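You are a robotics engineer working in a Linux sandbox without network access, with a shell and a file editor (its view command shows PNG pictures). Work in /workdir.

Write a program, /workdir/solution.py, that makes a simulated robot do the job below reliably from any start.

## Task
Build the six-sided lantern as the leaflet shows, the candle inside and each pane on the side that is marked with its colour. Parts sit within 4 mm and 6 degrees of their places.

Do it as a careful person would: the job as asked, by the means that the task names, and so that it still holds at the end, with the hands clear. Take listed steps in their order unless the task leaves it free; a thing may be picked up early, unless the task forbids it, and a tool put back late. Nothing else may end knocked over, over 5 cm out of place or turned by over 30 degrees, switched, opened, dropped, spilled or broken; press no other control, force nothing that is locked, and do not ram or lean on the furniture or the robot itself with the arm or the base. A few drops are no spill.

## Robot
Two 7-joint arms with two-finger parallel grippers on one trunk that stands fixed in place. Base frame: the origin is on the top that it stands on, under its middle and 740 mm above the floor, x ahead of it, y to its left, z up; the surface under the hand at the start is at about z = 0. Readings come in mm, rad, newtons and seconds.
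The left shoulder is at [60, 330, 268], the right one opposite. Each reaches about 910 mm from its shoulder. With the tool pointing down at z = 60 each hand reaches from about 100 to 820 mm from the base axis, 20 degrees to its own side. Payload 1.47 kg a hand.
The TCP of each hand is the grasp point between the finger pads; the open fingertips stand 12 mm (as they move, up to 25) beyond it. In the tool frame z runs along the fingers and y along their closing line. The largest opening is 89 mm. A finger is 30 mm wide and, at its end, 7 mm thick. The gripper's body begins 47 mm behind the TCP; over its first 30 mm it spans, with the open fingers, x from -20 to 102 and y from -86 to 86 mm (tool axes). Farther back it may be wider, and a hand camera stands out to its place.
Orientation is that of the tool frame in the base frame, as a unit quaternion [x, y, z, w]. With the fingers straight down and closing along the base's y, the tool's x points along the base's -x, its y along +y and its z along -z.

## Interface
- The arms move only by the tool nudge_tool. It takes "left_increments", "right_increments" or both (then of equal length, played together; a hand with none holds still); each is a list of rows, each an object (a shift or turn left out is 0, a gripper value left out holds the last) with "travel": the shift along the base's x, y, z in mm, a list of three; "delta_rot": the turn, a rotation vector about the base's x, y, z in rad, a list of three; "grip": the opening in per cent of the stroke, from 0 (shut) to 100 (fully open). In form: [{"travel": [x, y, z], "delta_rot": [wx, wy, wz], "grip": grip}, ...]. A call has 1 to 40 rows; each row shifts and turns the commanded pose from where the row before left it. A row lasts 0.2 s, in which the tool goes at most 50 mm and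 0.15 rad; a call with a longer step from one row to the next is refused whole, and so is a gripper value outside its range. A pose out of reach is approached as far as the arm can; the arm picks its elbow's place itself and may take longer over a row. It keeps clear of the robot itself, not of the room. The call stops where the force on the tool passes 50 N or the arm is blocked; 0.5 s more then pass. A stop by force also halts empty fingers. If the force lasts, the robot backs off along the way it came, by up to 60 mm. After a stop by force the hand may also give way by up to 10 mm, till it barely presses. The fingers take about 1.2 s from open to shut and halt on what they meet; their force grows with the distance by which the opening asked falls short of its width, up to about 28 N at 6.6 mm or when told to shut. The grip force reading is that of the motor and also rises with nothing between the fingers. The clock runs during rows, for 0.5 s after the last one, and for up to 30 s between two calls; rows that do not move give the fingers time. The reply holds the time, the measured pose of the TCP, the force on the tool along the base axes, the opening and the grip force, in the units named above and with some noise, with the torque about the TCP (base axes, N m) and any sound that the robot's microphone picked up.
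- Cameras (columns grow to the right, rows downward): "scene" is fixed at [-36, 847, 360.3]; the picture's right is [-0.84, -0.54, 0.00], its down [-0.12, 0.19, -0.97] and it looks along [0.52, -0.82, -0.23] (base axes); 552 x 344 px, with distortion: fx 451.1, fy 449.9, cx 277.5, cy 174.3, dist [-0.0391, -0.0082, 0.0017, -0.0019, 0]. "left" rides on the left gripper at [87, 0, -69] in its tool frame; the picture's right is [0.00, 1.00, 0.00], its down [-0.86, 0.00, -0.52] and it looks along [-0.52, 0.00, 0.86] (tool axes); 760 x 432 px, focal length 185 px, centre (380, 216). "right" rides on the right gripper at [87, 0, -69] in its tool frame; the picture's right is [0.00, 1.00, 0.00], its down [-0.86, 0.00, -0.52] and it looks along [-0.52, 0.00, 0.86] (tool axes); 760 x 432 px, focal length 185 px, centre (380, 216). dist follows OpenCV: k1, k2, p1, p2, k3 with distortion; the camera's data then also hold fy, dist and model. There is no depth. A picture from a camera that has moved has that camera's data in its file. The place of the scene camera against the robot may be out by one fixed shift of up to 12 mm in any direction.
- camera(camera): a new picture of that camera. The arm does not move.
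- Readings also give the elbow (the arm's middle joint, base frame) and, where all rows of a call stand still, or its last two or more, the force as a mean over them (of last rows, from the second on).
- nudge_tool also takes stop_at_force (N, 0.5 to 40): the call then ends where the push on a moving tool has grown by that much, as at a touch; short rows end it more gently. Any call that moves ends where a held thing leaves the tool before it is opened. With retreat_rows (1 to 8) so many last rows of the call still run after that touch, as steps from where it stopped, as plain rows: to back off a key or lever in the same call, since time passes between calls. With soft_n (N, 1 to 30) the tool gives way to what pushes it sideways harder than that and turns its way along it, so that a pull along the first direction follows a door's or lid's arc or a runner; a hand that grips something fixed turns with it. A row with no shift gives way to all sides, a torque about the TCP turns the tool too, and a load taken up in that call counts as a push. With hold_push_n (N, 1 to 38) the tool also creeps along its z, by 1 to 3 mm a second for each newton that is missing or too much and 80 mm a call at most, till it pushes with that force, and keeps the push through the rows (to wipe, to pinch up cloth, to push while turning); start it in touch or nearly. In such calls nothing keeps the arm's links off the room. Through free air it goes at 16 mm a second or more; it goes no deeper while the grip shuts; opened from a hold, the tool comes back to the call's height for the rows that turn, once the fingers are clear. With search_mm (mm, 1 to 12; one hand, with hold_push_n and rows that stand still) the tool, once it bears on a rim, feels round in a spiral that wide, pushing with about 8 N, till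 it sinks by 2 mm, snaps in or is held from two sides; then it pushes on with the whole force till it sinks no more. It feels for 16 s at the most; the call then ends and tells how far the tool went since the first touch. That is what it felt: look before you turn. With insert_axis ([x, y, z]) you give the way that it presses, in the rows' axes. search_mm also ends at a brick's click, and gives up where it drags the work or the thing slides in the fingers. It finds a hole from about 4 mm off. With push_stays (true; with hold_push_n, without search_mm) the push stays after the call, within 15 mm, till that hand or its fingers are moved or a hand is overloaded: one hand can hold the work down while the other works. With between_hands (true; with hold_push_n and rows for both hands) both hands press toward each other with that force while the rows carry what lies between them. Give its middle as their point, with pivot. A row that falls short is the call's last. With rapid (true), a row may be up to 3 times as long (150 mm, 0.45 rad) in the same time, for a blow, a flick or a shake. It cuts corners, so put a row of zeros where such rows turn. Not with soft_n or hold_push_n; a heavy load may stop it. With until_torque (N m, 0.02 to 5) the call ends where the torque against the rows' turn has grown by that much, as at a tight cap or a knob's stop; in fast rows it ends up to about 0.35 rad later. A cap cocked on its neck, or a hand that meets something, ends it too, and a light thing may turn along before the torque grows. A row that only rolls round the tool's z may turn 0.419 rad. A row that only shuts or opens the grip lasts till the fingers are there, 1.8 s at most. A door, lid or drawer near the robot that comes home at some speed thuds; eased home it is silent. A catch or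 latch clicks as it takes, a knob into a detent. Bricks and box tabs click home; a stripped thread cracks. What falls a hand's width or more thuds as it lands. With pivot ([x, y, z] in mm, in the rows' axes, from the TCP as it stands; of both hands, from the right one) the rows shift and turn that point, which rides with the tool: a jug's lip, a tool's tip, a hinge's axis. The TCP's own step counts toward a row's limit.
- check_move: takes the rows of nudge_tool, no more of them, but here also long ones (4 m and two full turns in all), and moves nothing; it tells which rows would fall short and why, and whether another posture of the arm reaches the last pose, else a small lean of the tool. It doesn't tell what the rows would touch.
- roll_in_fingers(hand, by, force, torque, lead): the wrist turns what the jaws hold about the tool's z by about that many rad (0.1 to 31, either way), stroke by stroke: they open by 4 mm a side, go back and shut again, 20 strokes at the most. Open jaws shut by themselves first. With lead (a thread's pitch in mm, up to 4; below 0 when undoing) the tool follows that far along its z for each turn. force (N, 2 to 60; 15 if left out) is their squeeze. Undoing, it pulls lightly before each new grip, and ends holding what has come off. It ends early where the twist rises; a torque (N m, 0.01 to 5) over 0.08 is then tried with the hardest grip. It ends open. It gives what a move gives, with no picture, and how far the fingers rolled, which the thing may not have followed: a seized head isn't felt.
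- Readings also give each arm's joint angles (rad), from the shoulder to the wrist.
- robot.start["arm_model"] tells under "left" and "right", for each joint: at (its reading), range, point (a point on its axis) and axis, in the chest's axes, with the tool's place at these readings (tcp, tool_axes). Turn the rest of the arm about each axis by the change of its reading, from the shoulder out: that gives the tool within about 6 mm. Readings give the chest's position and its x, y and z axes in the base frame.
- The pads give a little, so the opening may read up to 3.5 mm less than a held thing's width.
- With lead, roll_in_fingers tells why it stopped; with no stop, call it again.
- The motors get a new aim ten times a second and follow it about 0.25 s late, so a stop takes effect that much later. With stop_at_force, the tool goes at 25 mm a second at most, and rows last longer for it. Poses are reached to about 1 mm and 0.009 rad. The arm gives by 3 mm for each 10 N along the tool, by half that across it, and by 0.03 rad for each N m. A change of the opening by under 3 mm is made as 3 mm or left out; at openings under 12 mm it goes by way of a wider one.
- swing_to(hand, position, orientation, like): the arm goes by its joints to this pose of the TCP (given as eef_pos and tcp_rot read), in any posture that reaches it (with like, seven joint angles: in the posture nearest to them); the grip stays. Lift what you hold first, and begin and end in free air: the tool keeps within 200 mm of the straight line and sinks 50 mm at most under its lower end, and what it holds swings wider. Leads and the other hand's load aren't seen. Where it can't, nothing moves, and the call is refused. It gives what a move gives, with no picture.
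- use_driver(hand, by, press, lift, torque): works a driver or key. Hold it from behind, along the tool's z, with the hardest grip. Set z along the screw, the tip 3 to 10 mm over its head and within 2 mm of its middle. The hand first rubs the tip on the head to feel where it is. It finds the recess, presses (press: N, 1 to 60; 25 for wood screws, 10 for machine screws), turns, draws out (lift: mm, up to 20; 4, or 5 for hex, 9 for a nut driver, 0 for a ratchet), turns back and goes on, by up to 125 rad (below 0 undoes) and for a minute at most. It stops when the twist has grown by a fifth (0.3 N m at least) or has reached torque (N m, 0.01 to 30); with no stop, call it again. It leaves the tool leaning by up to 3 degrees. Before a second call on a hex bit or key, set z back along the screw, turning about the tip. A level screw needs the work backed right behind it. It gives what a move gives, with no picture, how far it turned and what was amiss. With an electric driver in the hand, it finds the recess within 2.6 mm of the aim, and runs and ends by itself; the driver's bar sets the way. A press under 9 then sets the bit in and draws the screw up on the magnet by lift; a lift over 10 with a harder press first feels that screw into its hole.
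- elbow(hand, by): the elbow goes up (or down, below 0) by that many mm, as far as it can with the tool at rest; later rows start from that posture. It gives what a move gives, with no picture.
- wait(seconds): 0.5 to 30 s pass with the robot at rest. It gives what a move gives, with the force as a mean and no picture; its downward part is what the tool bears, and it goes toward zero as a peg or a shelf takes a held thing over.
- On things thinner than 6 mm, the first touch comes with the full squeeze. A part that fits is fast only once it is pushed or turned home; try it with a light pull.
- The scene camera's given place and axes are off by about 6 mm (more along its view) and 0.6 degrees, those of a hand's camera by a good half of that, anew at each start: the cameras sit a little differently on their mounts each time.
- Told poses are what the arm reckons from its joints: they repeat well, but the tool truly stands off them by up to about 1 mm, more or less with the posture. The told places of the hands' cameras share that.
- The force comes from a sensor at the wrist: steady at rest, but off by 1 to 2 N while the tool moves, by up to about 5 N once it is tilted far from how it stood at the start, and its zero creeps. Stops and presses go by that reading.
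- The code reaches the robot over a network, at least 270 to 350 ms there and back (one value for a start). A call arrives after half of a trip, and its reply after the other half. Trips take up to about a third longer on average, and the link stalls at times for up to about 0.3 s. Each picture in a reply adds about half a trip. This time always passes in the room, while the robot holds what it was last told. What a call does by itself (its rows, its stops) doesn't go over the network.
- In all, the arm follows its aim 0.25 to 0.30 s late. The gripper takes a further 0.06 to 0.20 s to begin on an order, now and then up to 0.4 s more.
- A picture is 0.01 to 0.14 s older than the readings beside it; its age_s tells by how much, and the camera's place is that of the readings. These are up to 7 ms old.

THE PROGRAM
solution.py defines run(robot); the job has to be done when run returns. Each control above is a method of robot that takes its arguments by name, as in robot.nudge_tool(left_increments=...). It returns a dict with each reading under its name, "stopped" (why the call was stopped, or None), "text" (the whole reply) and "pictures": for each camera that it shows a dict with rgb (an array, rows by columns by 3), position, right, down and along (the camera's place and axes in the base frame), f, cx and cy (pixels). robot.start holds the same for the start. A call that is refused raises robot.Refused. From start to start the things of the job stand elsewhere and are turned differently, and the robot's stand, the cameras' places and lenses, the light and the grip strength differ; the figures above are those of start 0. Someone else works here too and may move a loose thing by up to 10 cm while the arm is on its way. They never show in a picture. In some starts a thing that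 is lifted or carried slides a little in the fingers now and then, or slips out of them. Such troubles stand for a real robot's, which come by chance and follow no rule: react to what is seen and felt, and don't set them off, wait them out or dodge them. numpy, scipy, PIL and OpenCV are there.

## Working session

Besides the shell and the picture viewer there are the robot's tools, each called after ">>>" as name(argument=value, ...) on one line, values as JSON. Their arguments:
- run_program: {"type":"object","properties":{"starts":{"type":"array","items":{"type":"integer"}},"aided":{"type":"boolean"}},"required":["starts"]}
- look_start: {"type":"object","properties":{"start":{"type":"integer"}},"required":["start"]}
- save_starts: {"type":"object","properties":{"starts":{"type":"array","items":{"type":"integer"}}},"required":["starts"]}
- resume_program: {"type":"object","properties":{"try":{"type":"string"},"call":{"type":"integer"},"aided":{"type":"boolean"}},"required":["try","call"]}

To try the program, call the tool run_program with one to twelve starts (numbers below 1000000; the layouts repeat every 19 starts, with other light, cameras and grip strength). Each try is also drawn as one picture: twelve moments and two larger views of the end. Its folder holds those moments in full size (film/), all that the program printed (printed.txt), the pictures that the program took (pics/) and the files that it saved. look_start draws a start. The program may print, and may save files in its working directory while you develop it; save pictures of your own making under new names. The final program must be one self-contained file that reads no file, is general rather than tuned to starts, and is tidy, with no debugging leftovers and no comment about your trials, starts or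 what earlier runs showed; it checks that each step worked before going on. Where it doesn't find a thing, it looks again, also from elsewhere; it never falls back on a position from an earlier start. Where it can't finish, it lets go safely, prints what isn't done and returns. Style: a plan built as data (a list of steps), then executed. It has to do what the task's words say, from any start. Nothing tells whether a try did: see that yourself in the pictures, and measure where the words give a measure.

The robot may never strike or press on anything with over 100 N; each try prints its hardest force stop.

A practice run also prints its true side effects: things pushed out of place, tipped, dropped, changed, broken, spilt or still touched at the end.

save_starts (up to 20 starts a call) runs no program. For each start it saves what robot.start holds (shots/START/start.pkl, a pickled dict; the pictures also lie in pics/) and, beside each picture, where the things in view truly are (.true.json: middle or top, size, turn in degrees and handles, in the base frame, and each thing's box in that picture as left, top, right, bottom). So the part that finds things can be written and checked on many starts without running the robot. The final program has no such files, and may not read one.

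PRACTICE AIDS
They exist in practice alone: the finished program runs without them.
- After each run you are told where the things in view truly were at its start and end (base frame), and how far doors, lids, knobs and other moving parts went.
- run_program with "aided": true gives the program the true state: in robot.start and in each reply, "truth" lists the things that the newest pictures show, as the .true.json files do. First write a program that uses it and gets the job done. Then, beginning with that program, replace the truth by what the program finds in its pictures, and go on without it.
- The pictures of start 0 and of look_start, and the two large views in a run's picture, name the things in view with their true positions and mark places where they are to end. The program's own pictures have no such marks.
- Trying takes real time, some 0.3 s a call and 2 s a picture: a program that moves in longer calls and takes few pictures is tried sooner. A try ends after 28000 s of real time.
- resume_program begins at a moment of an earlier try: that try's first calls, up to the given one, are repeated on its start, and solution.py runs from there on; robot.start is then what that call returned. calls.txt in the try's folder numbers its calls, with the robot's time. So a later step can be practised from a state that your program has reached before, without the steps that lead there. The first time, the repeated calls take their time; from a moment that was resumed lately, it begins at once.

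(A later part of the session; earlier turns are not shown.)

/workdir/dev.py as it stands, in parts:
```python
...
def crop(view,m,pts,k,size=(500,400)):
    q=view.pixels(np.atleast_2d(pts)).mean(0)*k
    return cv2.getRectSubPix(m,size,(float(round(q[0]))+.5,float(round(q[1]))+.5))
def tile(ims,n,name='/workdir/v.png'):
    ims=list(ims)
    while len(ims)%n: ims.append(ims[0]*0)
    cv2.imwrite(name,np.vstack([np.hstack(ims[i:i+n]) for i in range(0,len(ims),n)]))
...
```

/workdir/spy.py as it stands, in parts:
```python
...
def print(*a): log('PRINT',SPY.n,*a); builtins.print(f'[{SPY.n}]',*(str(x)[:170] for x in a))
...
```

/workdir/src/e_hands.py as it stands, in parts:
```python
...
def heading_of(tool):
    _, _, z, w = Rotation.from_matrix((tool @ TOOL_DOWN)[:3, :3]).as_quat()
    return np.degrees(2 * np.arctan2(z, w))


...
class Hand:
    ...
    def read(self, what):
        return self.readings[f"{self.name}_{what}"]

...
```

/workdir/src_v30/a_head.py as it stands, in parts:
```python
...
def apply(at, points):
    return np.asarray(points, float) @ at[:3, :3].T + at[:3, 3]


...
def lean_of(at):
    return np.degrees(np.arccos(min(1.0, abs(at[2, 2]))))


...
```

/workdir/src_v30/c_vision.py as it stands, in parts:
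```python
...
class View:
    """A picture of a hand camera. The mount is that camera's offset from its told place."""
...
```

>>> run_program(starts=[57,58,59,60,61,62,63,64,65,66])

```text
start 57: the program ran to its end; ended at 817 s after 440 calls; force stops 0; side effects: none; picture: runs/037_start57/film.png
truly, at the start (base frame, mm): lantern plinth middle [448.0, 65.0, 11.0], turned -6.0 degrees; lantern post middle [193.0, 278.0, 70.0], turned -59.0 degrees; lantern post middle [222.0, 231.0, 70.0], turned -59.0 degrees; lantern post middle [250.0, 184.0, 70.0], turned -59.0 degrees; lantern post middle [245.0, 310.0, 70.0], turned -59.0 degrees; lantern post middle [273.0, 262.0, 70.0], turned -59.0 degrees; lantern post middle [302.0, 215.0, 70.0], turned -59.0 degrees; orange pane middle [415.0, -73.0, 62.0], turned -103.0 degrees; green pane middle [469.0, -86.0, 62.0], turned -103.0 degrees; blue pane middle [396.0, -155.0, 62.0], turned -103.0 degrees; orange pane middle [503.0, -180.0, 62.0], turned -103.0 degrees; green pane middle [518.0, -98.0, 62.0], turned -103.0 degrees; blue pane middle [449.0, -168.0, 62.0], turned -103.0 degrees; flameless votive middle [222.0, 70.0, 34.0], turned -107.0 degrees; lantern roof middle [539.0, 352.0, 51.0], turned 161.0 degrees; pane holder middle [457.0, -126.0, 12.0], turned -103.0 degrees
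truly, at the end (base frame, mm): lantern plinth middle [448.0, 65.0, 11.0], turned -6.0 degrees; lantern post middle [414.0, 16.0, 70.0], turned -126.0 degrees; lantern post middle [473.0, 10.0, 70.0], turned -66.0 degrees; lantern post middle [483.0, 113.0, 70.0], turned 54.0 degrees; lantern post middle [389.0, 70.0, 70.0], turned 175.0 degrees; lantern post middle [424.0, 119.0, 70.0], turned 115.0 degrees; lantern post middle [508.0, 59.0, 70.0], turned -6.0 degrees; green pane middle [443.0, 13.0, 76.0], turned 175.0 degrees; blue pane middle [491.0, 34.0, 76.0], turned -125.0 degrees; green pane middle [453.0, 117.0, 76.0], turned 174.0 degrees; blue pane middle [407.0, 95.0, 76.0], turned -125.0 degrees; lantern roof middle [449.0, 65.0, 173.0], turned 115.0 degrees; post holder middle [247.0, 247.0, 11.0], turned -59.0 degrees; pane holder middle [457.0, -126.0, 12.0], turned -103.0 degrees
The lantern is built.

start 58: the program ran to its end; ended at 936 s after 471 calls; force stops 0; side effects: none; picture: runs/037_start58/film.png
truly, at the start (base frame, mm): lantern plinth middle [226.0, 97.0, 11.0], turned 67.0 degrees; lantern post middle [212.0, 414.0, 70.0], turned -92.0 degrees; lantern post middle [210.0, 359.0, 70.0], turned -92.0 degrees; lantern post middle [208.0, 304.0, 70.0], turned -92.0 degrees; lantern post middle [272.0, 411.0, 70.0], turned -92.0 degrees; lantern post middle [270.0, 356.0, 70.0], turned -92.0 degrees; lantern post middle [268.0, 301.0, 70.0], turned -92.0 degrees; orange pane middle [314.0, -153.0, 62.0], turned -62.0 degrees; green pane middle [363.0, -127.0, 62.0], turned -62.0 degrees; blue pane middle [353.0, -227.0, 62.0], turned -62.0 degrees; orange pane middle [450.0, -176.0, 62.0], turned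 -62.0 degrees; green pane middle [408.0, -103.0, 62.0], turned -62.0 degrees; blue pane middle [402.0, -202.0, 62.0], turned -62.0 degrees; flameless votive middle [359.0, 79.0, 34.0], turned -90.0 degrees; lantern roof middle [427.0, 453.0, 51.0], turned 74.0 degrees; leaflet middle [597.0, -19.0, 133.0], turned -90.0 degrees
truly, at the end (base frame, mm): lantern plinth middle [226.0, 97.0, 11.0], turned 67.0 degrees; lantern post middle [190.0, 145.0, 70.0], turned 127.0 degrees; lantern post middle [203.0, 42.0, 70.0], turned -114.0 degrees; lantern post middle [263.0, 49.0, 70.0], turned -53.0 degrees; lantern post middle [286.0, 104.0, 70.0], turned 8.0 degrees; lantern post middle [250.0, 152.0, 70.0], turned 67.0 degrees; orange pane middle [232.0, 46.0, 76.0], turned -173.0 degrees; green pane middle [275.0, 76.0, 76.0], turned -113.0 degrees; blue pane middle [268.0, 128.0, 76.0], turned 126.0 degrees; orange pane middle [221.0, 149.0, 76.0], turned 7.0 degrees; green pane middle [178.0, 117.0, 76.0], turned -113.0 degrees; lantern roof middle [227.0, 96.0, 173.0], turned 7.0 degrees; pane holder middle [380.0, -165.0, 12.0], turned -63.0 degrees; post holder middle [240.0, 358.0, 11.0], turned -92.0 degrees; leaflet middle [597.0, -19.0, 133.0], turned -90.0 degrees
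The lantern is built.

start 59: the program ran to its end; ended at 956 s after 496 calls; force stops 0; side effects: none; picture: runs/037_start59/film.png
truly, at the start (base frame, mm): lantern plinth middle [276.0, 156.0, 11.0], turned 23.0 degrees; lantern post middle [235.0, 421.0, 70.0], turned -90.0 degrees; lantern post middle [234.0, 366.0, 70.0], turned -90.0 degrees; lantern post middle [234.0, 311.0, 70.0], turned -90.0 degrees; lantern post middle [295.0, 421.0, 70.0], turned -90.0 degrees; lantern post middle [294.0, 366.0, 70.0], turned -90.0 degrees; lantern post middle [294.0, 311.0, 70.0], turned -90.0 degrees; orange pane middle [238.0, -1.0, 62.0], turned -100.0 degrees; green pane middle [293.0, -10.0, 62.0], turned -100.0 degrees; blue pane middle [224.0, -84.0, 62.0], turned -100.0 degrees; orange pane middle [333.0, -102.0, 62.0], turned -100.0 degrees; green pane middle [343.0, -19.0, 62.0], turned -100.0 degrees; blue pane middle [279.0, -93.0, 62.0], turned -100.0 degrees; flameless votive middle [419.0, 41.0, 34.0], turned 80.0 degrees; lantern roof middle [476.0, 462.0, 51.0], turned 178.0 degrees; leaflet middle [629.0, 100.0, 133.0], turned -90.0 degrees
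truly, at the end (base frame, mm): lantern plinth middle [276.0, 156.0, 11.0], turned 23.0 degrees; lantern post middle [228.0, 192.0, 70.0], turned 142.0 degrees; lantern post middle [268.0, 96.0, 70.0], turned -97.0 degrees; lantern post middle [221.0, 133.0, 70.0], turned -158.0 degrees; lantern post middle [332.0, 179.0, 70.0], turned 23.0 degrees; lantern post middle [324.0, 119.0, 70.0], turned -38.0 degrees; lantern post middle [284.0, 215.0, 70.0], turned 82.0 degrees; orange pane middle [308.0, 197.0, 76.0], turned -37.0 degrees; green pane middle [296.0, 108.0, 76.0], turned 23.0 degrees; blue pane middle [328.0, 149.0, 76.0], turned -97.0 degrees; orange pane middle [245.0, 115.0, 76.0], turned -37.0 degrees; green pane middle [256.0, 204.0, 76.0], turned 22.0 degrees; blue pane middle [225.0, 162.0, 76.0], turned -97.0 degrees; lantern roof middle [276.0, 156.0, 173.0], turned 144.0 degrees; post holder middle [264.0, 366.0, 11.0], turned -90.0 degrees; leaflet middle [629.0, 100.0, 133.0], turned -90.0 degrees
The lantern is built.

start 60: the program ran to its end; ended at 870 s after 453 calls; force stops 0; side effects: none; picture: runs/037_start60/film.png
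truly, at the start (base frame, mm): lantern plinth middle [429.0, -2.0, 11.0], turned 180.0 degrees; lantern post middle [156.0, 172.0, 70.0], turned -62.0 degrees; lantern post middle [182.0, 123.0, 70.0], turned -62.0 degrees; lantern post middle [207.0, 74.0, 70.0], turned -62.0 degrees; lantern post middle [209.0, 200.0, 70.0], turned -62.0 degrees; lantern post middle [235.0, 151.0, 70.0], turned -62.0 degrees; lantern post middle [260.0, 102.0, 70.0], turned -62.0 degrees; orange pane middle [359.0, -189.0, 62.0], turned -123.0 degrees; green pane middle [406.0, -219.0, 62.0], turned -123.0 degrees; blue pane middle [314.0, -260.0, 62.0], turned -123.0 degrees; orange pane middle [406.0, -319.0, 62.0], turned -123.0 degrees; green pane middle [449.0, -247.0, 62.0], turned -123.0 degrees; blue pane middle [360.0, -290.0, 62.0], turned -123.0 degrees; flameless votive middle [260.0, -4.0, 34.0], turned -114.0 degrees; lantern roof middle [457.0, 353.0, 51.0], turned -152.0 degrees; pane holder middle [381.0, -253.0, 12.0], turned -123.0 degrees
truly, at the end (base frame, mm): lantern plinth middle [429.0, -2.0, 11.0], turned 180.0 degrees; lantern post middle [399.0, -54.0, 70.0], turned -122.0 degrees; lantern post middle [459.0, -54.0, 70.0], turned -60.0 degrees; lantern post middle [369.0, -2.0, 70.0], turned 180.0 degrees; lantern post middle [399.0, 50.0, 70.0], turned 120.0 degrees; lantern post middle [489.0, -3.0, 70.0], turned 0.0 degrees; orange pane middle [385.0, -28.0, 76.0], turned -60.0 degrees; green pane middle [430.0, -54.0, 76.0], turned 180.0 degrees; blue pane middle [474.0, -28.0, 76.0], turned -120.0 degrees; blue pane middle [384.0, 25.0, 76.0], turned -120.0 degrees; lantern roof middle [429.0, -2.0, 173.0], turned 180.0 degrees; pane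 holder middle [381.0, -253.0, 12.0], turned -123.0 degrees; post holder middle [208.0, 137.0, 11.0], turned -62.0 degrees; leaflet middle [658.0, -32.0, 133.0], turned -91.0 degrees
The lantern is built.

start 61: the program ran to its end; ended at 864 s after 442 calls; force stops 0; side effects: none; picture: runs/037_start61/film.png
truly, at the start (base frame, mm): lantern plinth middle [349.0, 17.0, 11.0], turned 174.0 degrees; lantern post middle [285.0, 320.0, 70.0], turned -90.0 degrees; lantern post middle [285.0, 265.0, 70.0], turned -90.0 degrees; lantern post middle [285.0, 210.0, 70.0], turned -90.0 degrees; lantern post middle [345.0, 320.0, 70.0], turned -90.0 degrees; lantern post middle [345.0, 265.0, 70.0], turned -90.0 degrees; lantern post middle [345.0, 210.0, 70.0], turned -90.0 degrees; orange pane middle [221.0, -142.0, 62.0], turned -101.0 degrees; green pane middle [275.0, -153.0, 62.0], turned -101.0 degrees; blue pane middle [205.0, -224.0, 62.0], turned -101.0 degrees; orange pane middle [313.0, -246.0, 62.0], turned -101.0 degrees; green pane middle [326.0, -163.0, 62.0], turned -101.0 degrees; blue pane middle [259.0, -235.0, 62.0], turned -101.0 degrees; flameless votive middle [202.0, 139.0, 34.0], turned -78.0 degrees; lantern roof middle [450.0, 224.0, 51.0], turned -92.0 degrees; post holder middle [315.0, 265.0, 11.0], turned -90.0 degrees
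truly, at the end (base frame, mm): lantern plinth middle [349.0, 17.0, 11.0], turned 174.0 degrees; lantern post middle [314.0, -31.0, 70.0], turned -127.0 degrees; lantern post middle [290.0, 23.0, 70.0], turned 174.0 degrees; lantern post middle [325.0, 72.0, 70.0], turned 115.0 degrees; lantern post middle [409.0, 11.0, 70.0], turned -6.0 degrees; lantern post middle [374.0, -38.0, 70.0], turned -66.0 degrees; orange pane middle [302.0, -4.0, 76.0], turned -66.0 degrees; green pane middle [344.0, -34.0, 76.0], turned 174.0 degrees; blue pane middle [392.0, -13.0, 76.0], turned -127.0 degrees; blue pane middle [308.0, 47.0, 76.0], turned -125.0 degrees; lantern roof middle [350.0, 17.0, 173.0], turned -126.0 degrees; post holder middle [315.0, 265.0, 11.0], turned -90.0 degrees; pane holder middle [265.0, -194.0, 12.0], turned -101.0 degrees
The lantern is built.

start 62: the program ran to its end; ended at 869 s after 462 calls; force stops 0; side effects: none; picture: runs/037_start62/film.png
truly, at the start (base frame, mm): lantern plinth middle [319.0, 146.0, 11.0], turned 169.0 degrees; lantern post middle [209.0, 437.0, 70.0], turned -73.0 degrees; lantern post middle [225.0, 385.0, 70.0], turned -73.0 degrees; lantern post middle [241.0, 332.0, 70.0], turned -73.0 degrees; lantern post middle [266.0, 455.0, 70.0], turned -73.0 degrees; lantern post middle [283.0, 402.0, 70.0], turned -73.0 degrees; lantern post middle [299.0, 350.0, 70.0], turned -73.0 degrees; orange pane middle [353.0, -1.0, 62.0], turned -109.0 degrees; green pane middle [404.0, -19.0, 62.0], turned -109.0 degrees; blue pane middle [325.0, -80.0, 62.0], turned -109.0 degrees; orange pane middle [429.0, -116.0, 62.0], turned -109.0 degrees; green pane middle [453.0, -36.0, 62.0],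 turned -109.0 degrees; blue pane middle [377.0, -98.0, 62.0], turned -109.0 degrees; flameless votive middle [138.0, 134.0, 34.0], turned -145.0 degrees; lantern roof middle [451.0, 418.0, 51.0], turned 23.0 degrees; leaflet middle [609.0, 45.0, 133.0], turned -93.0 degrees
truly, at the end (base frame, mm): lantern plinth middle [319.0, 146.0, 11.0], turned 169.0 degrees; lantern post middle [339.0, 89.0, 70.0], turned -71.0 degrees; lantern post middle [280.0, 101.0, 70.0], turned -130.0 degrees; lantern post middle [260.0, 158.0, 70.0], turned 169.0 degrees; lantern post middle [359.0, 192.0, 70.0], turned 49.0 degrees; lantern post middle [300.0, 203.0, 70.0], turned 108.0 degrees; lantern post middle [378.0, 135.0, 70.0], turned -11.0 degrees; green pane middle [330.0, 197.0, 76.0], turned -11.0 degrees; blue pane middle [280.0, 180.0, 76.0], turned -131.0 degrees; green pane middle [309.0, 95.0, 76.0], turned 169.0 degrees; blue pane middle [358.0, 112.0, 76.0], turned -130.0 degrees; lantern roof middle [319.0, 146.0, 173.0], turned -11.0 degrees; post holder middle [254.0, 393.0, 11.0], turned -73.0 degrees; leaflet middle [609.0, 45.0, 133.0], turned -93.0 degrees; pane holder middle [389.0, -58.0, 12.0], turned -109.0 degrees
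The lantern is built.

start 63: the program ran to its end; ended at 931 s after 469 calls; force stops 0; side effects: none; picture: runs/037_start63/film.png
truly, at the start (base frame, mm): lantern plinth middle [409.0, -71.0, 11.0], turned 174.0 degrees; lantern post middle [284.0, 264.0, 70.0], turned -82.0 degrees; lantern post middle [292.0, 210.0, 70.0], turned -82.0 degrees; lantern post middle [301.0, 156.0, 70.0], turned -82.0 degrees; lantern post middle [344.0, 273.0, 70.0], turned -82.0 degrees; lantern post middle [352.0, 219.0, 70.0], turned -82.0 degrees; lantern post middle [360.0, 164.0, 70.0], turned -82.0 degrees; orange pane middle [265.0, -212.0, 62.0], turned -113.0 degrees; green pane middle [316.0, -233.0, 62.0], turned -113.0 degrees; blue pane middle [232.0, -289.0, 62.0], turned -113.0 degrees; orange pane middle [333.0, -332.0, 62.0], turned -113.0 degrees; green pane middle [363.0, -254.0, 62.0], turned -113.0 degrees; blue pane middle [283.0, -311.0, 62.0], turned -113.0 degrees; flameless votive middle [118.0, 237.0, 34.0], turned 164.0 degrees; lantern roof middle [567.0, 307.0, 51.0], turned -74.0 degrees; leaflet middle [644.0, -83.0, 133.0], turned -81.0 degrees
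truly, at the end (base frame, mm): lantern plinth middle [409.0, -71.0, 11.0], turned 174.0 degrees; lantern post middle [373.0, -120.0, 70.0], turned -126.0 degrees; lantern post middle [349.0, -65.0, 70.0], turned 174.0 degrees; lantern post middle [433.0, -126.0, 70.0], turned -66.0 degrees; lantern post middle [385.0, -17.0, 70.0], turned 114.0 degrees; lantern post middle [468.0, -78.0, 70.0], turned -6.0 degrees; orange pane middle [361.0, -93.0, 76.0], turned -66.0 degrees; green pane middle [404.0, -123.0, 76.0], turned 174.0 degrees; blue pane middle [451.0, -102.0, 76.0], turned -126.0 degrees; blue pane middle [367.0, -42.0, 76.0], turned -126.0 degrees; lantern roof middle [409.0, -73.0, 173.0], turned -126.0 degrees; pane holder middle [297.0, -271.0, 12.0], turned -113.0 degrees; post holder middle [322.0, 214.0, 11.0], turned -82.0 degrees; leaflet middle [644.0, -83.0, 133.0], turned -81.0 degrees
The lantern is built.

start 64: the program ran to its end; ended at 886 s after 454 calls; force stops 0; side effects: none; picture: runs/037_start64/film.png
truly, at the start (base frame, mm): lantern plinth middle [416.0, -73.0, 11.0], turned 37.0 degrees; lantern post middle [302.0, 247.0, 70.0], turned -107.0 degrees; lantern post middle [286.0, 195.0, 70.0], turned -107.0 degrees; lantern post middle [270.0, 142.0, 70.0], turned -107.0 degrees; lantern post middle [359.0, 230.0, 70.0], turned -107.0 degrees; lantern post middle [343.0, 177.0, 70.0], turned -107.0 degrees; lantern post middle [327.0, 125.0, 70.0], turned -107.0 degrees; orange pane middle [321.0, -291.0, 62.0], turned -62.0 degrees; green pane middle [370.0, -265.0, 62.0], turned -62.0 degrees; blue pane middle [361.0, -365.0, 62.0], turned -62.0 degrees; orange pane middle [458.0, -312.0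, 62.0], turned -62.0 degrees; green pane middle [415.0, -240.0, 62.0], turned -62.0 degrees; blue pane middle [410.0, -338.0, 62.0], turned -62.0 degrees; flameless votive middle [249.0, 34.0, 34.0], turned 75.0 degrees; lantern roof middle [508.0, 258.0, 51.0], turned 140.0 degrees; pane holder middle [388.0, -302.0, 12.0], turned -62.0 degrees
truly, at the end (base frame, mm): lantern plinth middle [416.0, -73.0, 11.0], turned 37.0 degrees; lantern post middle [368.0, -110.0, 70.0], turned -143.0 degrees; lantern post middle [360.0, -50.0, 70.0], turned 157.0 degrees; lantern post middle [423.0, -133.0, 70.0], turned -83.0 degrees; lantern post middle [408.0, -14.0, 70.0], turned 97.0 degrees; lantern post middle [463.0, -37.0, 70.0], turned 37.0 degrees; lantern post middle [471.0, -97.0, 70.0], turned -22.0 degrees; orange pane middle [396.0, -121.0, 76.0], turned -23.0 degrees; green pane middle [447.0, -115.0, 76.0], turned 38.0 degrees; orange pane middle [435.0, -26.0, 76.0], turned -23.0 degrees; green pane middle [384.0, -32.0, 76.0], turned 37.0 degrees; blue pane middle [364.0, -80.0, 76.0], turned 97.0 degrees; lantern roof middle [417.0, -74.0, 173.0], turned 97.0 degrees; pane holder middle [388.0, -303.0, 12.0], turned -62.0 degrees; post holder middle [315.0, 186.0, 11.0], turned -107.0 degrees; leaflet middle [653.0, -119.0, 133.0], turned -90.0 degrees
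The lantern is built.

start 65: the program ran to its end; ended at 1212 s after 608 calls; force stops 0; side effects: none; picture: runs/037_start65/film.png
truly, at the start (base frame, mm): lantern plinth middle [350.0, 128.0, 11.0], turned 157.0 degrees; lantern post middle [218.0, 467.0, 70.0], turned -105.0 degrees; lantern post middle [204.0, 414.0, 70.0], turned -105.0 degrees; lantern post middle [190.0, 361.0, 70.0], turned -105.0 degrees; lantern post middle [276.0, 452.0, 70.0], turned -105.0 degrees; lantern post middle [262.0, 399.0, 70.0], turned -105.0 degrees; lantern post middle [248.0, 345.0, 70.0], turned -105.0 degrees; orange pane middle [255.0, -46.0, 62.0], turned -92.0 degrees; green pane middle [310.0, -48.0, 62.0], turned -92.0 degrees; blue pane middle [252.0, -130.0, 62.0], turned -92.0 degrees; orange pane middle [362.0, -134.0, 62.0], turned -92.0 degrees; green pane middle [361.0, -49.0, 62.0], turned -92.0 degrees; blue pane middle [307.0, -132.0, 62.0], turned -92.0 degrees; flameless votive middle [178.0, 163.0, 34.0], turned -93.0 degrees; lantern roof middle [428.0, 441.0, 51.0], turned -54.0 degrees; leaflet middle [579.0, 100.0, 133.0], turned -90.0 degrees
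truly, at the end (base frame, mm): lantern plinth middle [350.0, 128.0, 11.0], turned 157.0 degrees; lantern post middle [357.0, 69.0, 70.0], turned -83.0 degrees; lantern post middle [343.0, 188.0, 70.0], turned 96.0 degrees; lantern post middle [302.0, 92.0, 70.0], turned -143.0 degrees; lantern post middle [405.0, 104.0, 70.0], turned -23.0 degrees; lantern post middle [398.0, 164.0, 70.0], turned 36.0 degrees; lantern post middle [295.0, 152.0, 70.0], turned 157.0 degrees; orange pane middle [299.0, 122.0, 76.0], turned -84.0 degrees; green pane middle [330.0, 81.0, 76.0], turned 157.0 degrees; blue pane middle [381.0, 87.0, 76.0], turned -143.0 degrees; green pane middle [370.0, 175.0, 76.0], turned 156.0 degrees; blue pane middle [320.0, 170.0, 76.0], turned 37.0 degrees; lantern roof middle [351.0, 127.0, 173.0], turned -83.0 degrees; leaflet middle [579.0, 100.0, 133.0], turned -90.0 degrees; post holder middle [233.0, 406.0, 11.0], turned -105.0 degrees; pane holder middle [306.0, -90.0, 12.0], turned -92.0 degrees
The lantern is built.

start 66: the program ran to its end; ended at 907 s after 471 calls; force stops 0; side effects: none; picture: runs/037_start66/film.png
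truly, at the start (base frame, mm): lantern plinth middle [408.0, 75.0, 11.0], turned -164.0 degrees; lantern post middle [197.0, 290.0, 70.0], turned -88.0 degrees; lantern post middle [199.0, 235.0, 70.0], turned -88.0 degrees; lantern post middle [201.0, 180.0, 70.0], turned -88.0 degrees; lantern post middle [257.0, 292.0, 70.0], turned -88.0 degrees; lantern post middle [259.0, 237.0, 70.0], turned -88.0 degrees; lantern post middle [261.0, 183.0, 70.0], turned -88.0 degrees; orange pane middle [312.0, -177.0, 62.0], turned -78.0 degrees; green pane middle [366.0, -165.0, 62.0], turned -78.0 degrees; blue pane middle [330.0, -259.0, 62.0], turned -78.0 degrees; orange pane middle [438.0, -236.0, 62.0], turned -78.0 degrees; green pane middle [416.0, -154.0, 62.0], turned -78.0 degrees; blue pane middle [384.0, -247.0, 62.0], turned -78.0 degrees; flameless votive middle [307.0, -58.0, 34.0], turned 55.0 degrees; lantern roof middle [457.0, 312.0, 51.0], turned -81.0 degrees; pane holder middle [373.0, -207.0, 12.0], turned -78.0 degrees
truly, at the end (base frame, mm): lantern plinth middle [408.0, 75.0, 11.0], turned -164.0 degrees; lantern post middle [350.0, 59.0, 70.0], turned -164.0 degrees; lantern post middle [393.0, 17.0, 70.0], turned -104.0 degrees; lantern post middle [451.0, 33.0, 70.0], turned -44.0 degrees; lantern post middle [365.0, 117.0, 70.0], turned 135.0 degrees; lantern post middle [423.0, 134.0, 70.0], turned 76.0 degrees; lantern post middle [465.0, 92.0, 70.0], turned 17.0 degrees; orange pane middle [371.0, 38.0, 76.0], turned -44.0 degrees; green pane middle [422.0, 26.0, 76.0], turned -164.0 degrees; blue pane middle [458.0, 62.0, 76.0], turned -104.0 degrees; orange pane middle [444.0, 113.0, 76.0], turned -44.0 degrees; green pane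 middle [394.0, 126.0, 76.0], turned -164.0 degrees; blue pane middle [358.0, 88.0, 76.0], turned -104.0 degrees; lantern roof middle [408.0, 75.0, 173.0], turned -104.0 degrees; pane holder middle [373.0, -207.0, 12.0], turned -78.0 degrees; post holder middle [229.0, 237.0, 11.0], turned -88.0 degrees
The lantern is built.
```

```bash
cd /workdir; cmp solution.py sol_v30.py && echo same; ls runs/037_start57 runs/037_start57/film; ls runs/037_start57/pics | wc -l; ls runs/037_start57/pics | tail -6; for d in runs/037_start*; do echo "== $d"; cat $d/printed.txt | cut -c1-200; done; python3 -c "
from PIL import Image; print(Image.open('runs/037_start57/film.png').size)"
```

```text
same
runs/037_start57:
calls.txt
film
film.png
pics
printed.txt
solution.py

runs/037_start57/film:
00_0s.png
01_42s.png
02_69s.png
03_109s.png
04_154s.png
05_195s.png
06_272s.png
07_341s.png
08_473s.png
09_655s.png
10_731s.png
11_817s.png
170
480_left.json
480_left.png
484_left.json
484_left.png
490_left.json
490_left.png
== runs/037_start57
The lantern is built.
== runs/037_start58
The lantern is built.
== runs/037_start59
The lantern is built.
== runs/037_start60
The lantern is built.
== runs/037_start61
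The lantern is built.
== runs/037_start62
The lantern is built.
== runs/037_start63
The lantern is built.
== runs/037_start64
The lantern is built.
== runs/037_start65
The lantern is built.
== runs/037_start66
The lantern is built.
(1280, 1000)
```

View /workdir/runs/037_start65/film.png

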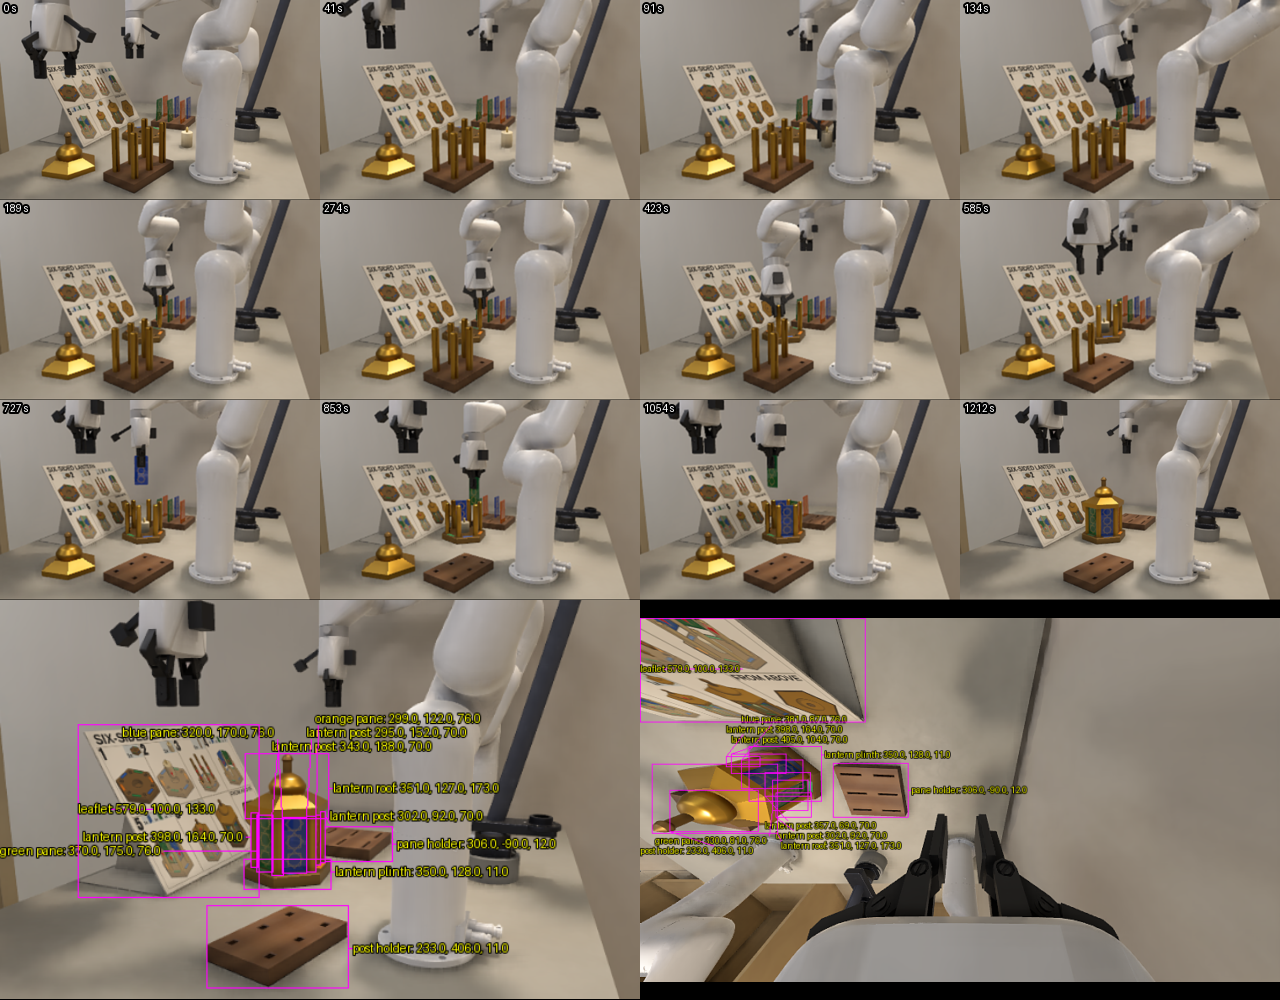

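```bash
cd /workdir; cat runs/037_start57/pics/490_left.json | head -c 600; echo; cat > chk.py <<'EOF'
# top views of the finished frame before the roof:  RUN START:X:Y ...
exec(open('dev.py').read())
from PIL import Image
run=int(sys.argv[1]); ims=[]
def load(f):
    j=json.load(open(f[:-4]+'.json')); j['rgb']=np.array(Image.open(f).convert('RGB'))
    return View(j,np.eye(4),20)
for a in sys.argv[2:]:
    s,x,y=map(int,a.split(':'))
    Fs=sorted(f for f in glob.glob(f'runs/{run:03d}_start{s}/pics/*.png') if 'scene' not in f)
    V=[load(f) for f in Fs[-16:]]
    d=np.array([np.hypot(*(v.tool[:2,3]-[x,y])) for v in V])
    k=len(V)-1
    while d[k]<160: k-=1        # roof being set
    far=k
    while d[k]>160: k-=1        # roof being fetched
    for v in (V[k],V[far+1]):
        m=cv2.resize(v.rgb[...,::-1],None,fx=2,fy=2,interpolation=cv2.INTER_CUBIC)
        m=crop(v,m,[[x,y,60]],2,(310,300)); cv2.putText(m,str(s),(3,20),0,0.7,(0,0,255),2); ims.append(m)
tile(ims,4)
EOF
python3 chk.py 37 57:448:65 58:226:97 59:276:156 60:429:-2 61:349:17 62:319:146 63:409:-71 64:416:-73 65:350:128 66:408:75
```

```text
{"position": [527.7, 101.8, 346.4], "right": [0.4144, -0.9101, 0.0023], "down": [-0.7818, -0.3547, 0.5129], "along": [-0.4659, -0.2144, -0.8584], "f": 185.0, "cx": 380.0, "cy": 216.0, "age_s": 0.043}
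```

View /workdir/v.png

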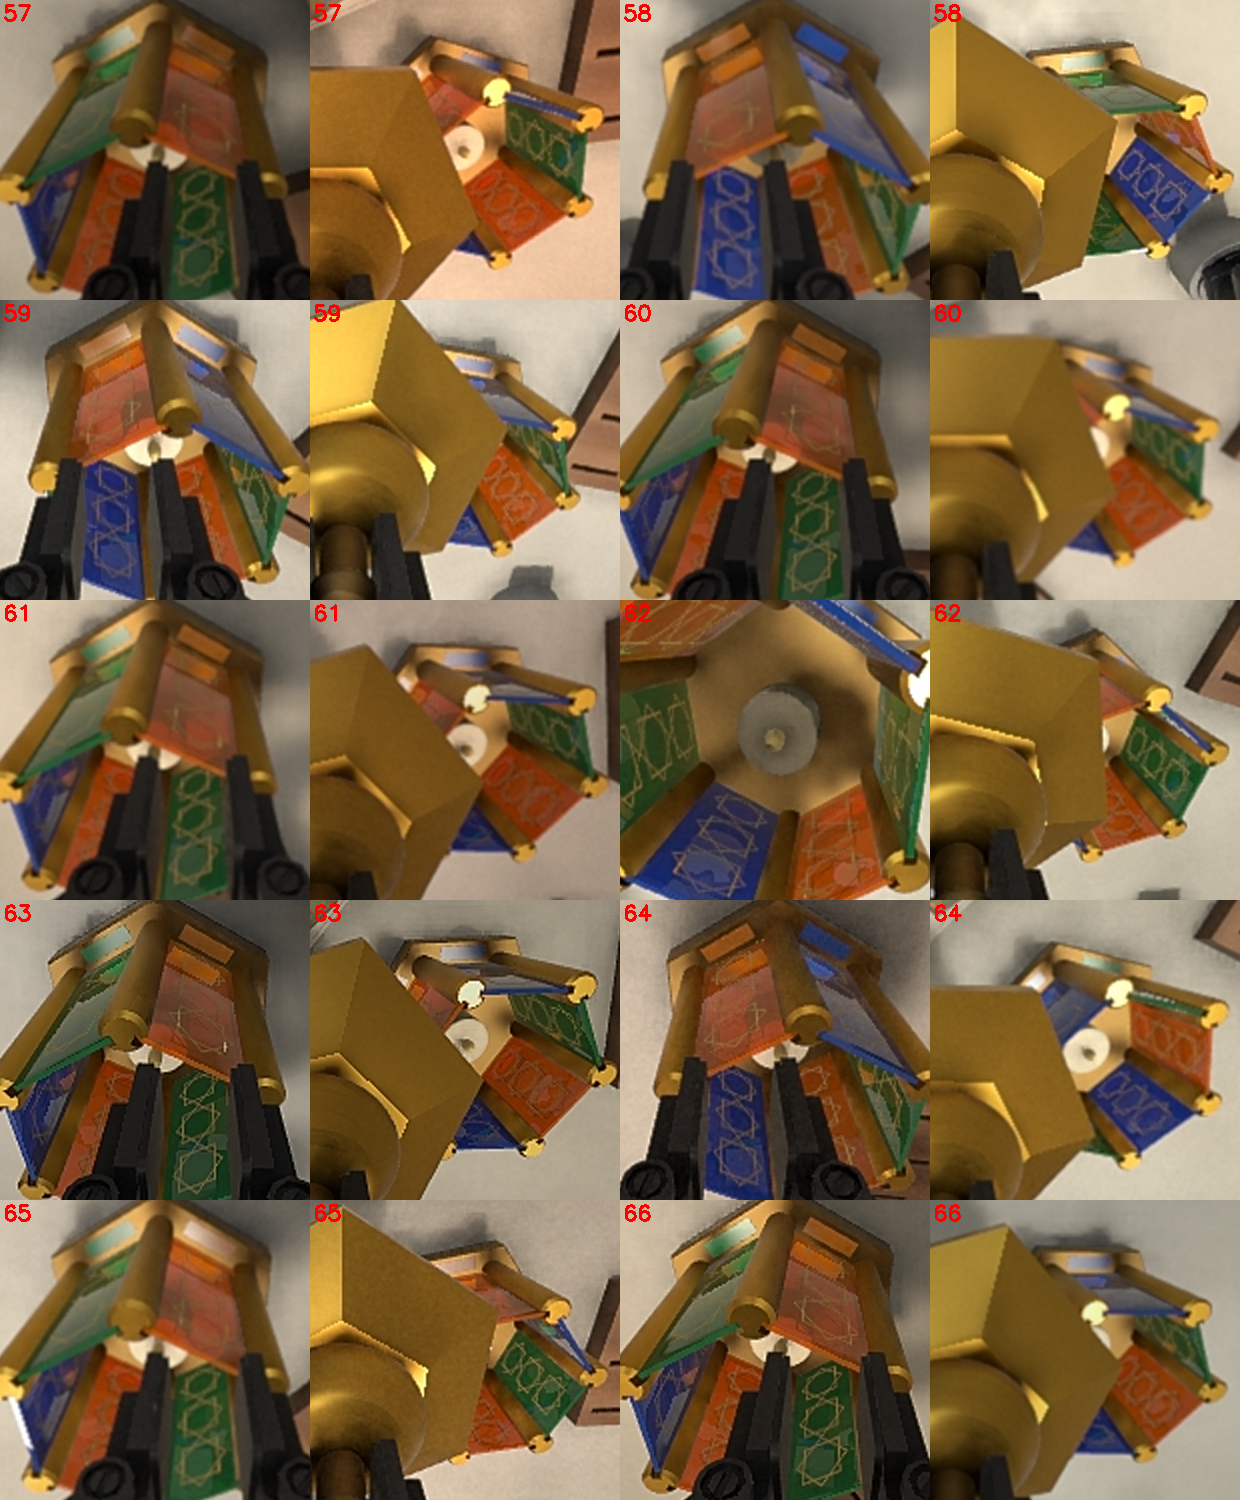

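```bash
cd /workdir; cat > measure.py <<'EOF'
# lines: start  plinth x y yaw ; P x y yaw ; O/G/B x y yaw ; R x y yaw
import sys,numpy as np
w=lambda a,p=360:(a+p/2)%p-p/2
for line in sys.stdin:
    head,*items=[s.split() for s in line.strip().split(';')]
    s,x,y,yaw=map(int,head); worst=[0,0]
    for k,a,b,t in items:
        a,b,t=int(a),int(b),int(t)
        r,dirs,off,per={'P':(60.2,range(0,360,60),0,360),'O':(52.1,(30,210),90,180),'G':(52.1,(90,270),90,180),'B':(52.1,(150,330),90,180),'R':(0,(0,),0,60)}[k]
        d,q=min((np.hypot(a-x-r*np.cos(np.radians(yaw+q)),b-y-r*np.sin(np.radians(yaw+q))),q) for q in dirs)
        worst=[max(worst[0],d),max(worst[1],abs(w(t-yaw-q-off,per)))]
    print(s,len(items),'parts listed, worst %.1f mm %.0f deg'%tuple(worst))
EOF
python3 measure.py <<'EOF'
57 448 65 -6;P 414 16 -126;P 473 10 -66;P 483 113 54;P 389 70 175;P 424 119 115;P 508 59 -6;G 443 13 175;B 491 34 -125;G 453 117 174;B 407 95 -125;R 449 65 115
58 226 97 67;P 190 145 127;P 203 42 -114;P 263 49 -53;P 286 104 8;P 250 152 67;O 232 46 -173;G 275 76 -113;B 268 128 126;O 221 149 7;G 178 117 -113;R 227 96 7
59 276 156 23;P 228 192 142;P 268 96 -97;P 221 133 -158;P 332 179 23;P 324 119 -38;P 284 215 82;O 308 197 -37;G 296 108 23;B 328 149 -97;O 245 115 -37;G 256 204 22;B 225 162 -97;R 276 156 144
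60 429 -2 180;P 399 -54 -122;P 459 -54 -60;P 369 -2 180;P 399 50 120;P 489 -3 0;O 385 -28 -60;G 430 -54 180;B 474 -28 -120;B 384 25 -120;R 429 -2 180
61 349 17 174;P 314 -31 -127;P 290 23 174;P 325 72 115;P 409 11 -6;P 374 -38 -66;O 302 -4 -66;G 344 -34 174;B 392 -13 -127;B 308 47 -125;R 350 17 -126
62 319 146 169;P 339 89 -71;P 280 101 -130;P 260 158 169;P 359 192 49;P 300 203 108;P 378 135 -11;G 330 197 -11;B 280 180 -131;G 309 95 169;B 358 112 -130;R 319 146 -11
63 409 -71 174;P 373 -120 -126;P 349 -65 174;P 433 -126 -66;P 385 -17 114;P 468 -78 -6;O 361 -93 -66;G 404 -123 174;B 451 -102 -126;B 367 -42 -126;R 409 -73 -126
64 416 -73 37;P 368 -110 -143;P 360 -50 157;P 423 -133 -83;P 408 -14 97;P 463 -37 37;P 471 -97 -22;O 396 -121 -23;G 447 -115 38;O 435 -26 -23;G 384 -32 37;B 364 -80 97;R 417 -74 97
65 350 128 157;P 357 69 -83;P 343 188 96;P 302 92 -143;P 405 104 -23;P 398 164 36;P 295 152 157;O 299 122 -84;G 330 81 157;B 381 87 -143;G 370 175 156;B 320 170 37;R 351 127 -83
66 408 75 -164;P 350 59 -164;P 393 17 -104;P 451 33 -44;P 365 117 135;P 423 134 76;P 465 92 17;O 371 38 -44;G 422 26 -164;B 458 62 -104;O 444 113 -44;G 394 126 -164;B 358 88 -104;R 408 75 -104
EOF
cat > trace.py <<'EOF'
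# where the hand was at each picture:  RUN START
exec(open('dev.py').read())
run,s=map(int,sys.argv[1:3]); out=[]
for f in sorted(glob.glob(f'runs/{run:03d}_start{s}/pics/*.json')):
    if 'scene' in f: continue
    j=json.load(open(f)); j['rgb']=np.zeros((1,1,3)); t=View(j,np.eye(4),20).tool
    out.append('%s%s %.0f,%.0f,%.0f'%(os.path.basename(f)[:3],os.path.basename(f)[4],*t[:3,3])+('L' if lean_of(t)>70 else ''))
print(' | '.join(out[14:]))
EOF
python3 trace.py 37 65; for s in 57 58 59 60 61 62 63 64 65 66; do echo $s inspections $(python3 trace.py 37 $s | grep -o "L" | wc -l); done
```

```text
57 11 parts listed, worst 1.6 mm 1 deg
58 11 parts listed, worst 1.4 mm 1 deg
59 13 parts listed, worst 1.0 mm 1 deg
60 10 parts listed, worst 1.1 mm 2 deg
61 10 parts listed, worst 1.3 mm 1 deg
62 11 parts listed, worst 1.1 mm 1 deg
63 10 parts listed, worst 2.0 mm 0 deg
64 12 parts listed, worst 1.7 mm 1 deg
65 12 parts listed, worst 1.4 mm 1 deg
66 13 parts listed, worst 1.1 mm 1 deg
045l 175,163,201 | 047l 177,163,92 | 063l 350,128,279 | 068l 349,127,73 | 081l 349,127,111 | 087l 188,358,200 | 089l 189,360,165 | 104l 301,91,280 | 108l 301,91,139 | 119l 302,91,280 | 124l 301,92,138 | 133l 420,55,310 | 134r 420,-91,250L | 139l 301,93,279 | 143l 301,92,139 | 149l 300,92,281 | 154l 301,93,139 | 163l 301,94,280 | 167l 301,93,139 | 176l 299,94,279 | 180l 420,55,310 | 182r 420,-89,250L | 186l 299,97,280 | 191l 297,97,138 | 196l 300,94,280 | 201l 299,93,139 | 209l 421,55,310 | 210r 420,-90,250L | 214l 296,97,280 | 218l 296,96,140 | 226l 296,97,173 | 232l 204,412,200 | 234l 203,414,165 | 246l 340,188,280 | 250l 343,187,140 | 257l 343,185,176 | 262l 248,346,200 | 264l 247,344,165 | 273l 293,150,280 | 277l 420,54,311 | 278r 421,-90,250L | 283l 292,152,280 | 287l 291,153,154 | 292l 420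,56,310 | 293r 420,-90,250L | 297l 292,153,280 | 301l 292,153,146 | 308l 293,152,180 | 313l 217,467,200 | 315l 217,466,165 | 325l 356,67,279 | 329l 355,67,138 | 335l 357,68,176 | 341l 263,398,200 | 343l 262,398,165 | 353l 396,164,280 | 358l 397,163,139 | 367l 398,163,174 | 372l 275,451,200 | 375l 276,451,166 | 384l 404,104,280 | 388l 403,103,138 | 399l 405,104,175 | 405r 249,-131,201 | 407r 250,-132,148 | 418r 380,86,280 | 422r 381,84,232 | 426r 420,-55,310 | 427l 420,90,249L | 431r 382,85,280 | 435r 420,-55,311 | 436l 420,90,250L | 441r 382,84,279 | 445r 383,85,233 | 455r 382,86,173 | 461r 308,-49,200 | 463r 308,-49,148 | 472r 328,80,280 | 476r 329,78,231 | 488r 330,79,172 | 494r 253,-47,200 | 496r 252,-47,148 | 504r 298,121,279 | 509r 299,120,231 | 521r 298,120,171 | 527r 304,-133,200 | 529r 305,-133,148 | 540r 319,168,280 | 544r 420,-55,310 | 545l 420,91,251L | 549r 321,168,280 | 553r 319,167,245 | 563r 320,168,186 | 569r 363,-52,200 | 571r 362,-52,148 | 584r 371,174,281 | 589r 370,175,232 | 599r 371,173,172 | 604r 359,-135,199 | 606r 358,-135,149 | 619r 402,131,280 | 623r 402,132,231 | 635r 401,132,171 | 641l 426,438,201 | 643l 427,440,145 | 654l 399,235,280 | 658l 349,127,236 | 665l 350,127,277
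57 inspections 0
58 inspections 0
59 inspections 4
60 inspections 0
61 inspections 0
62 inspections 0
63 inspections 2
64 inspections 0
65 inspections 8
66 inspections 1
```

```bash
cd /workdir; cat > pv.py <<'EOF'
# crops round the fingers or the meeting place:  RUN START N...
exec(open('dev.py').read())
from PIL import Image
run,s=map(int,sys.argv[1:3]); ims=[]
for n in sys.argv[3:]:
    f=glob.glob(f'runs/{run:03d}_start{s}/pics/{int(n):03d}_*.png')[0]
    j=json.load(open(f[:-4]+'.json')); j['rgb']=np.array(Image.open(f).convert('RGB')); v=View(j,np.eye(4),20)
    k=2 if lean_of(v.tool)>70 else 3
    m=cv2.resize(v.rgb[...,::-1],None,fx=k,fy=k,interpolation=cv2.INTER_CUBIC)
    p=[420,-55*np.sign(v.tool[1,3]),265] if lean_of(v.tool)>70 else apply(v.tool,[0,0,35])
    m=crop(v,m,[p],k,(310,380)); cv2.putText(m,f'{n} h{heading_of(v.tool):.0f}',(3,20),0,0.7,(0,0,255),2); ims.append(m)
tile(ims,4)
EOF
python3 pv.py 37 65 89 108 124 134 143 154 167 182 191 201 210 218
```

```text
(no output)
```

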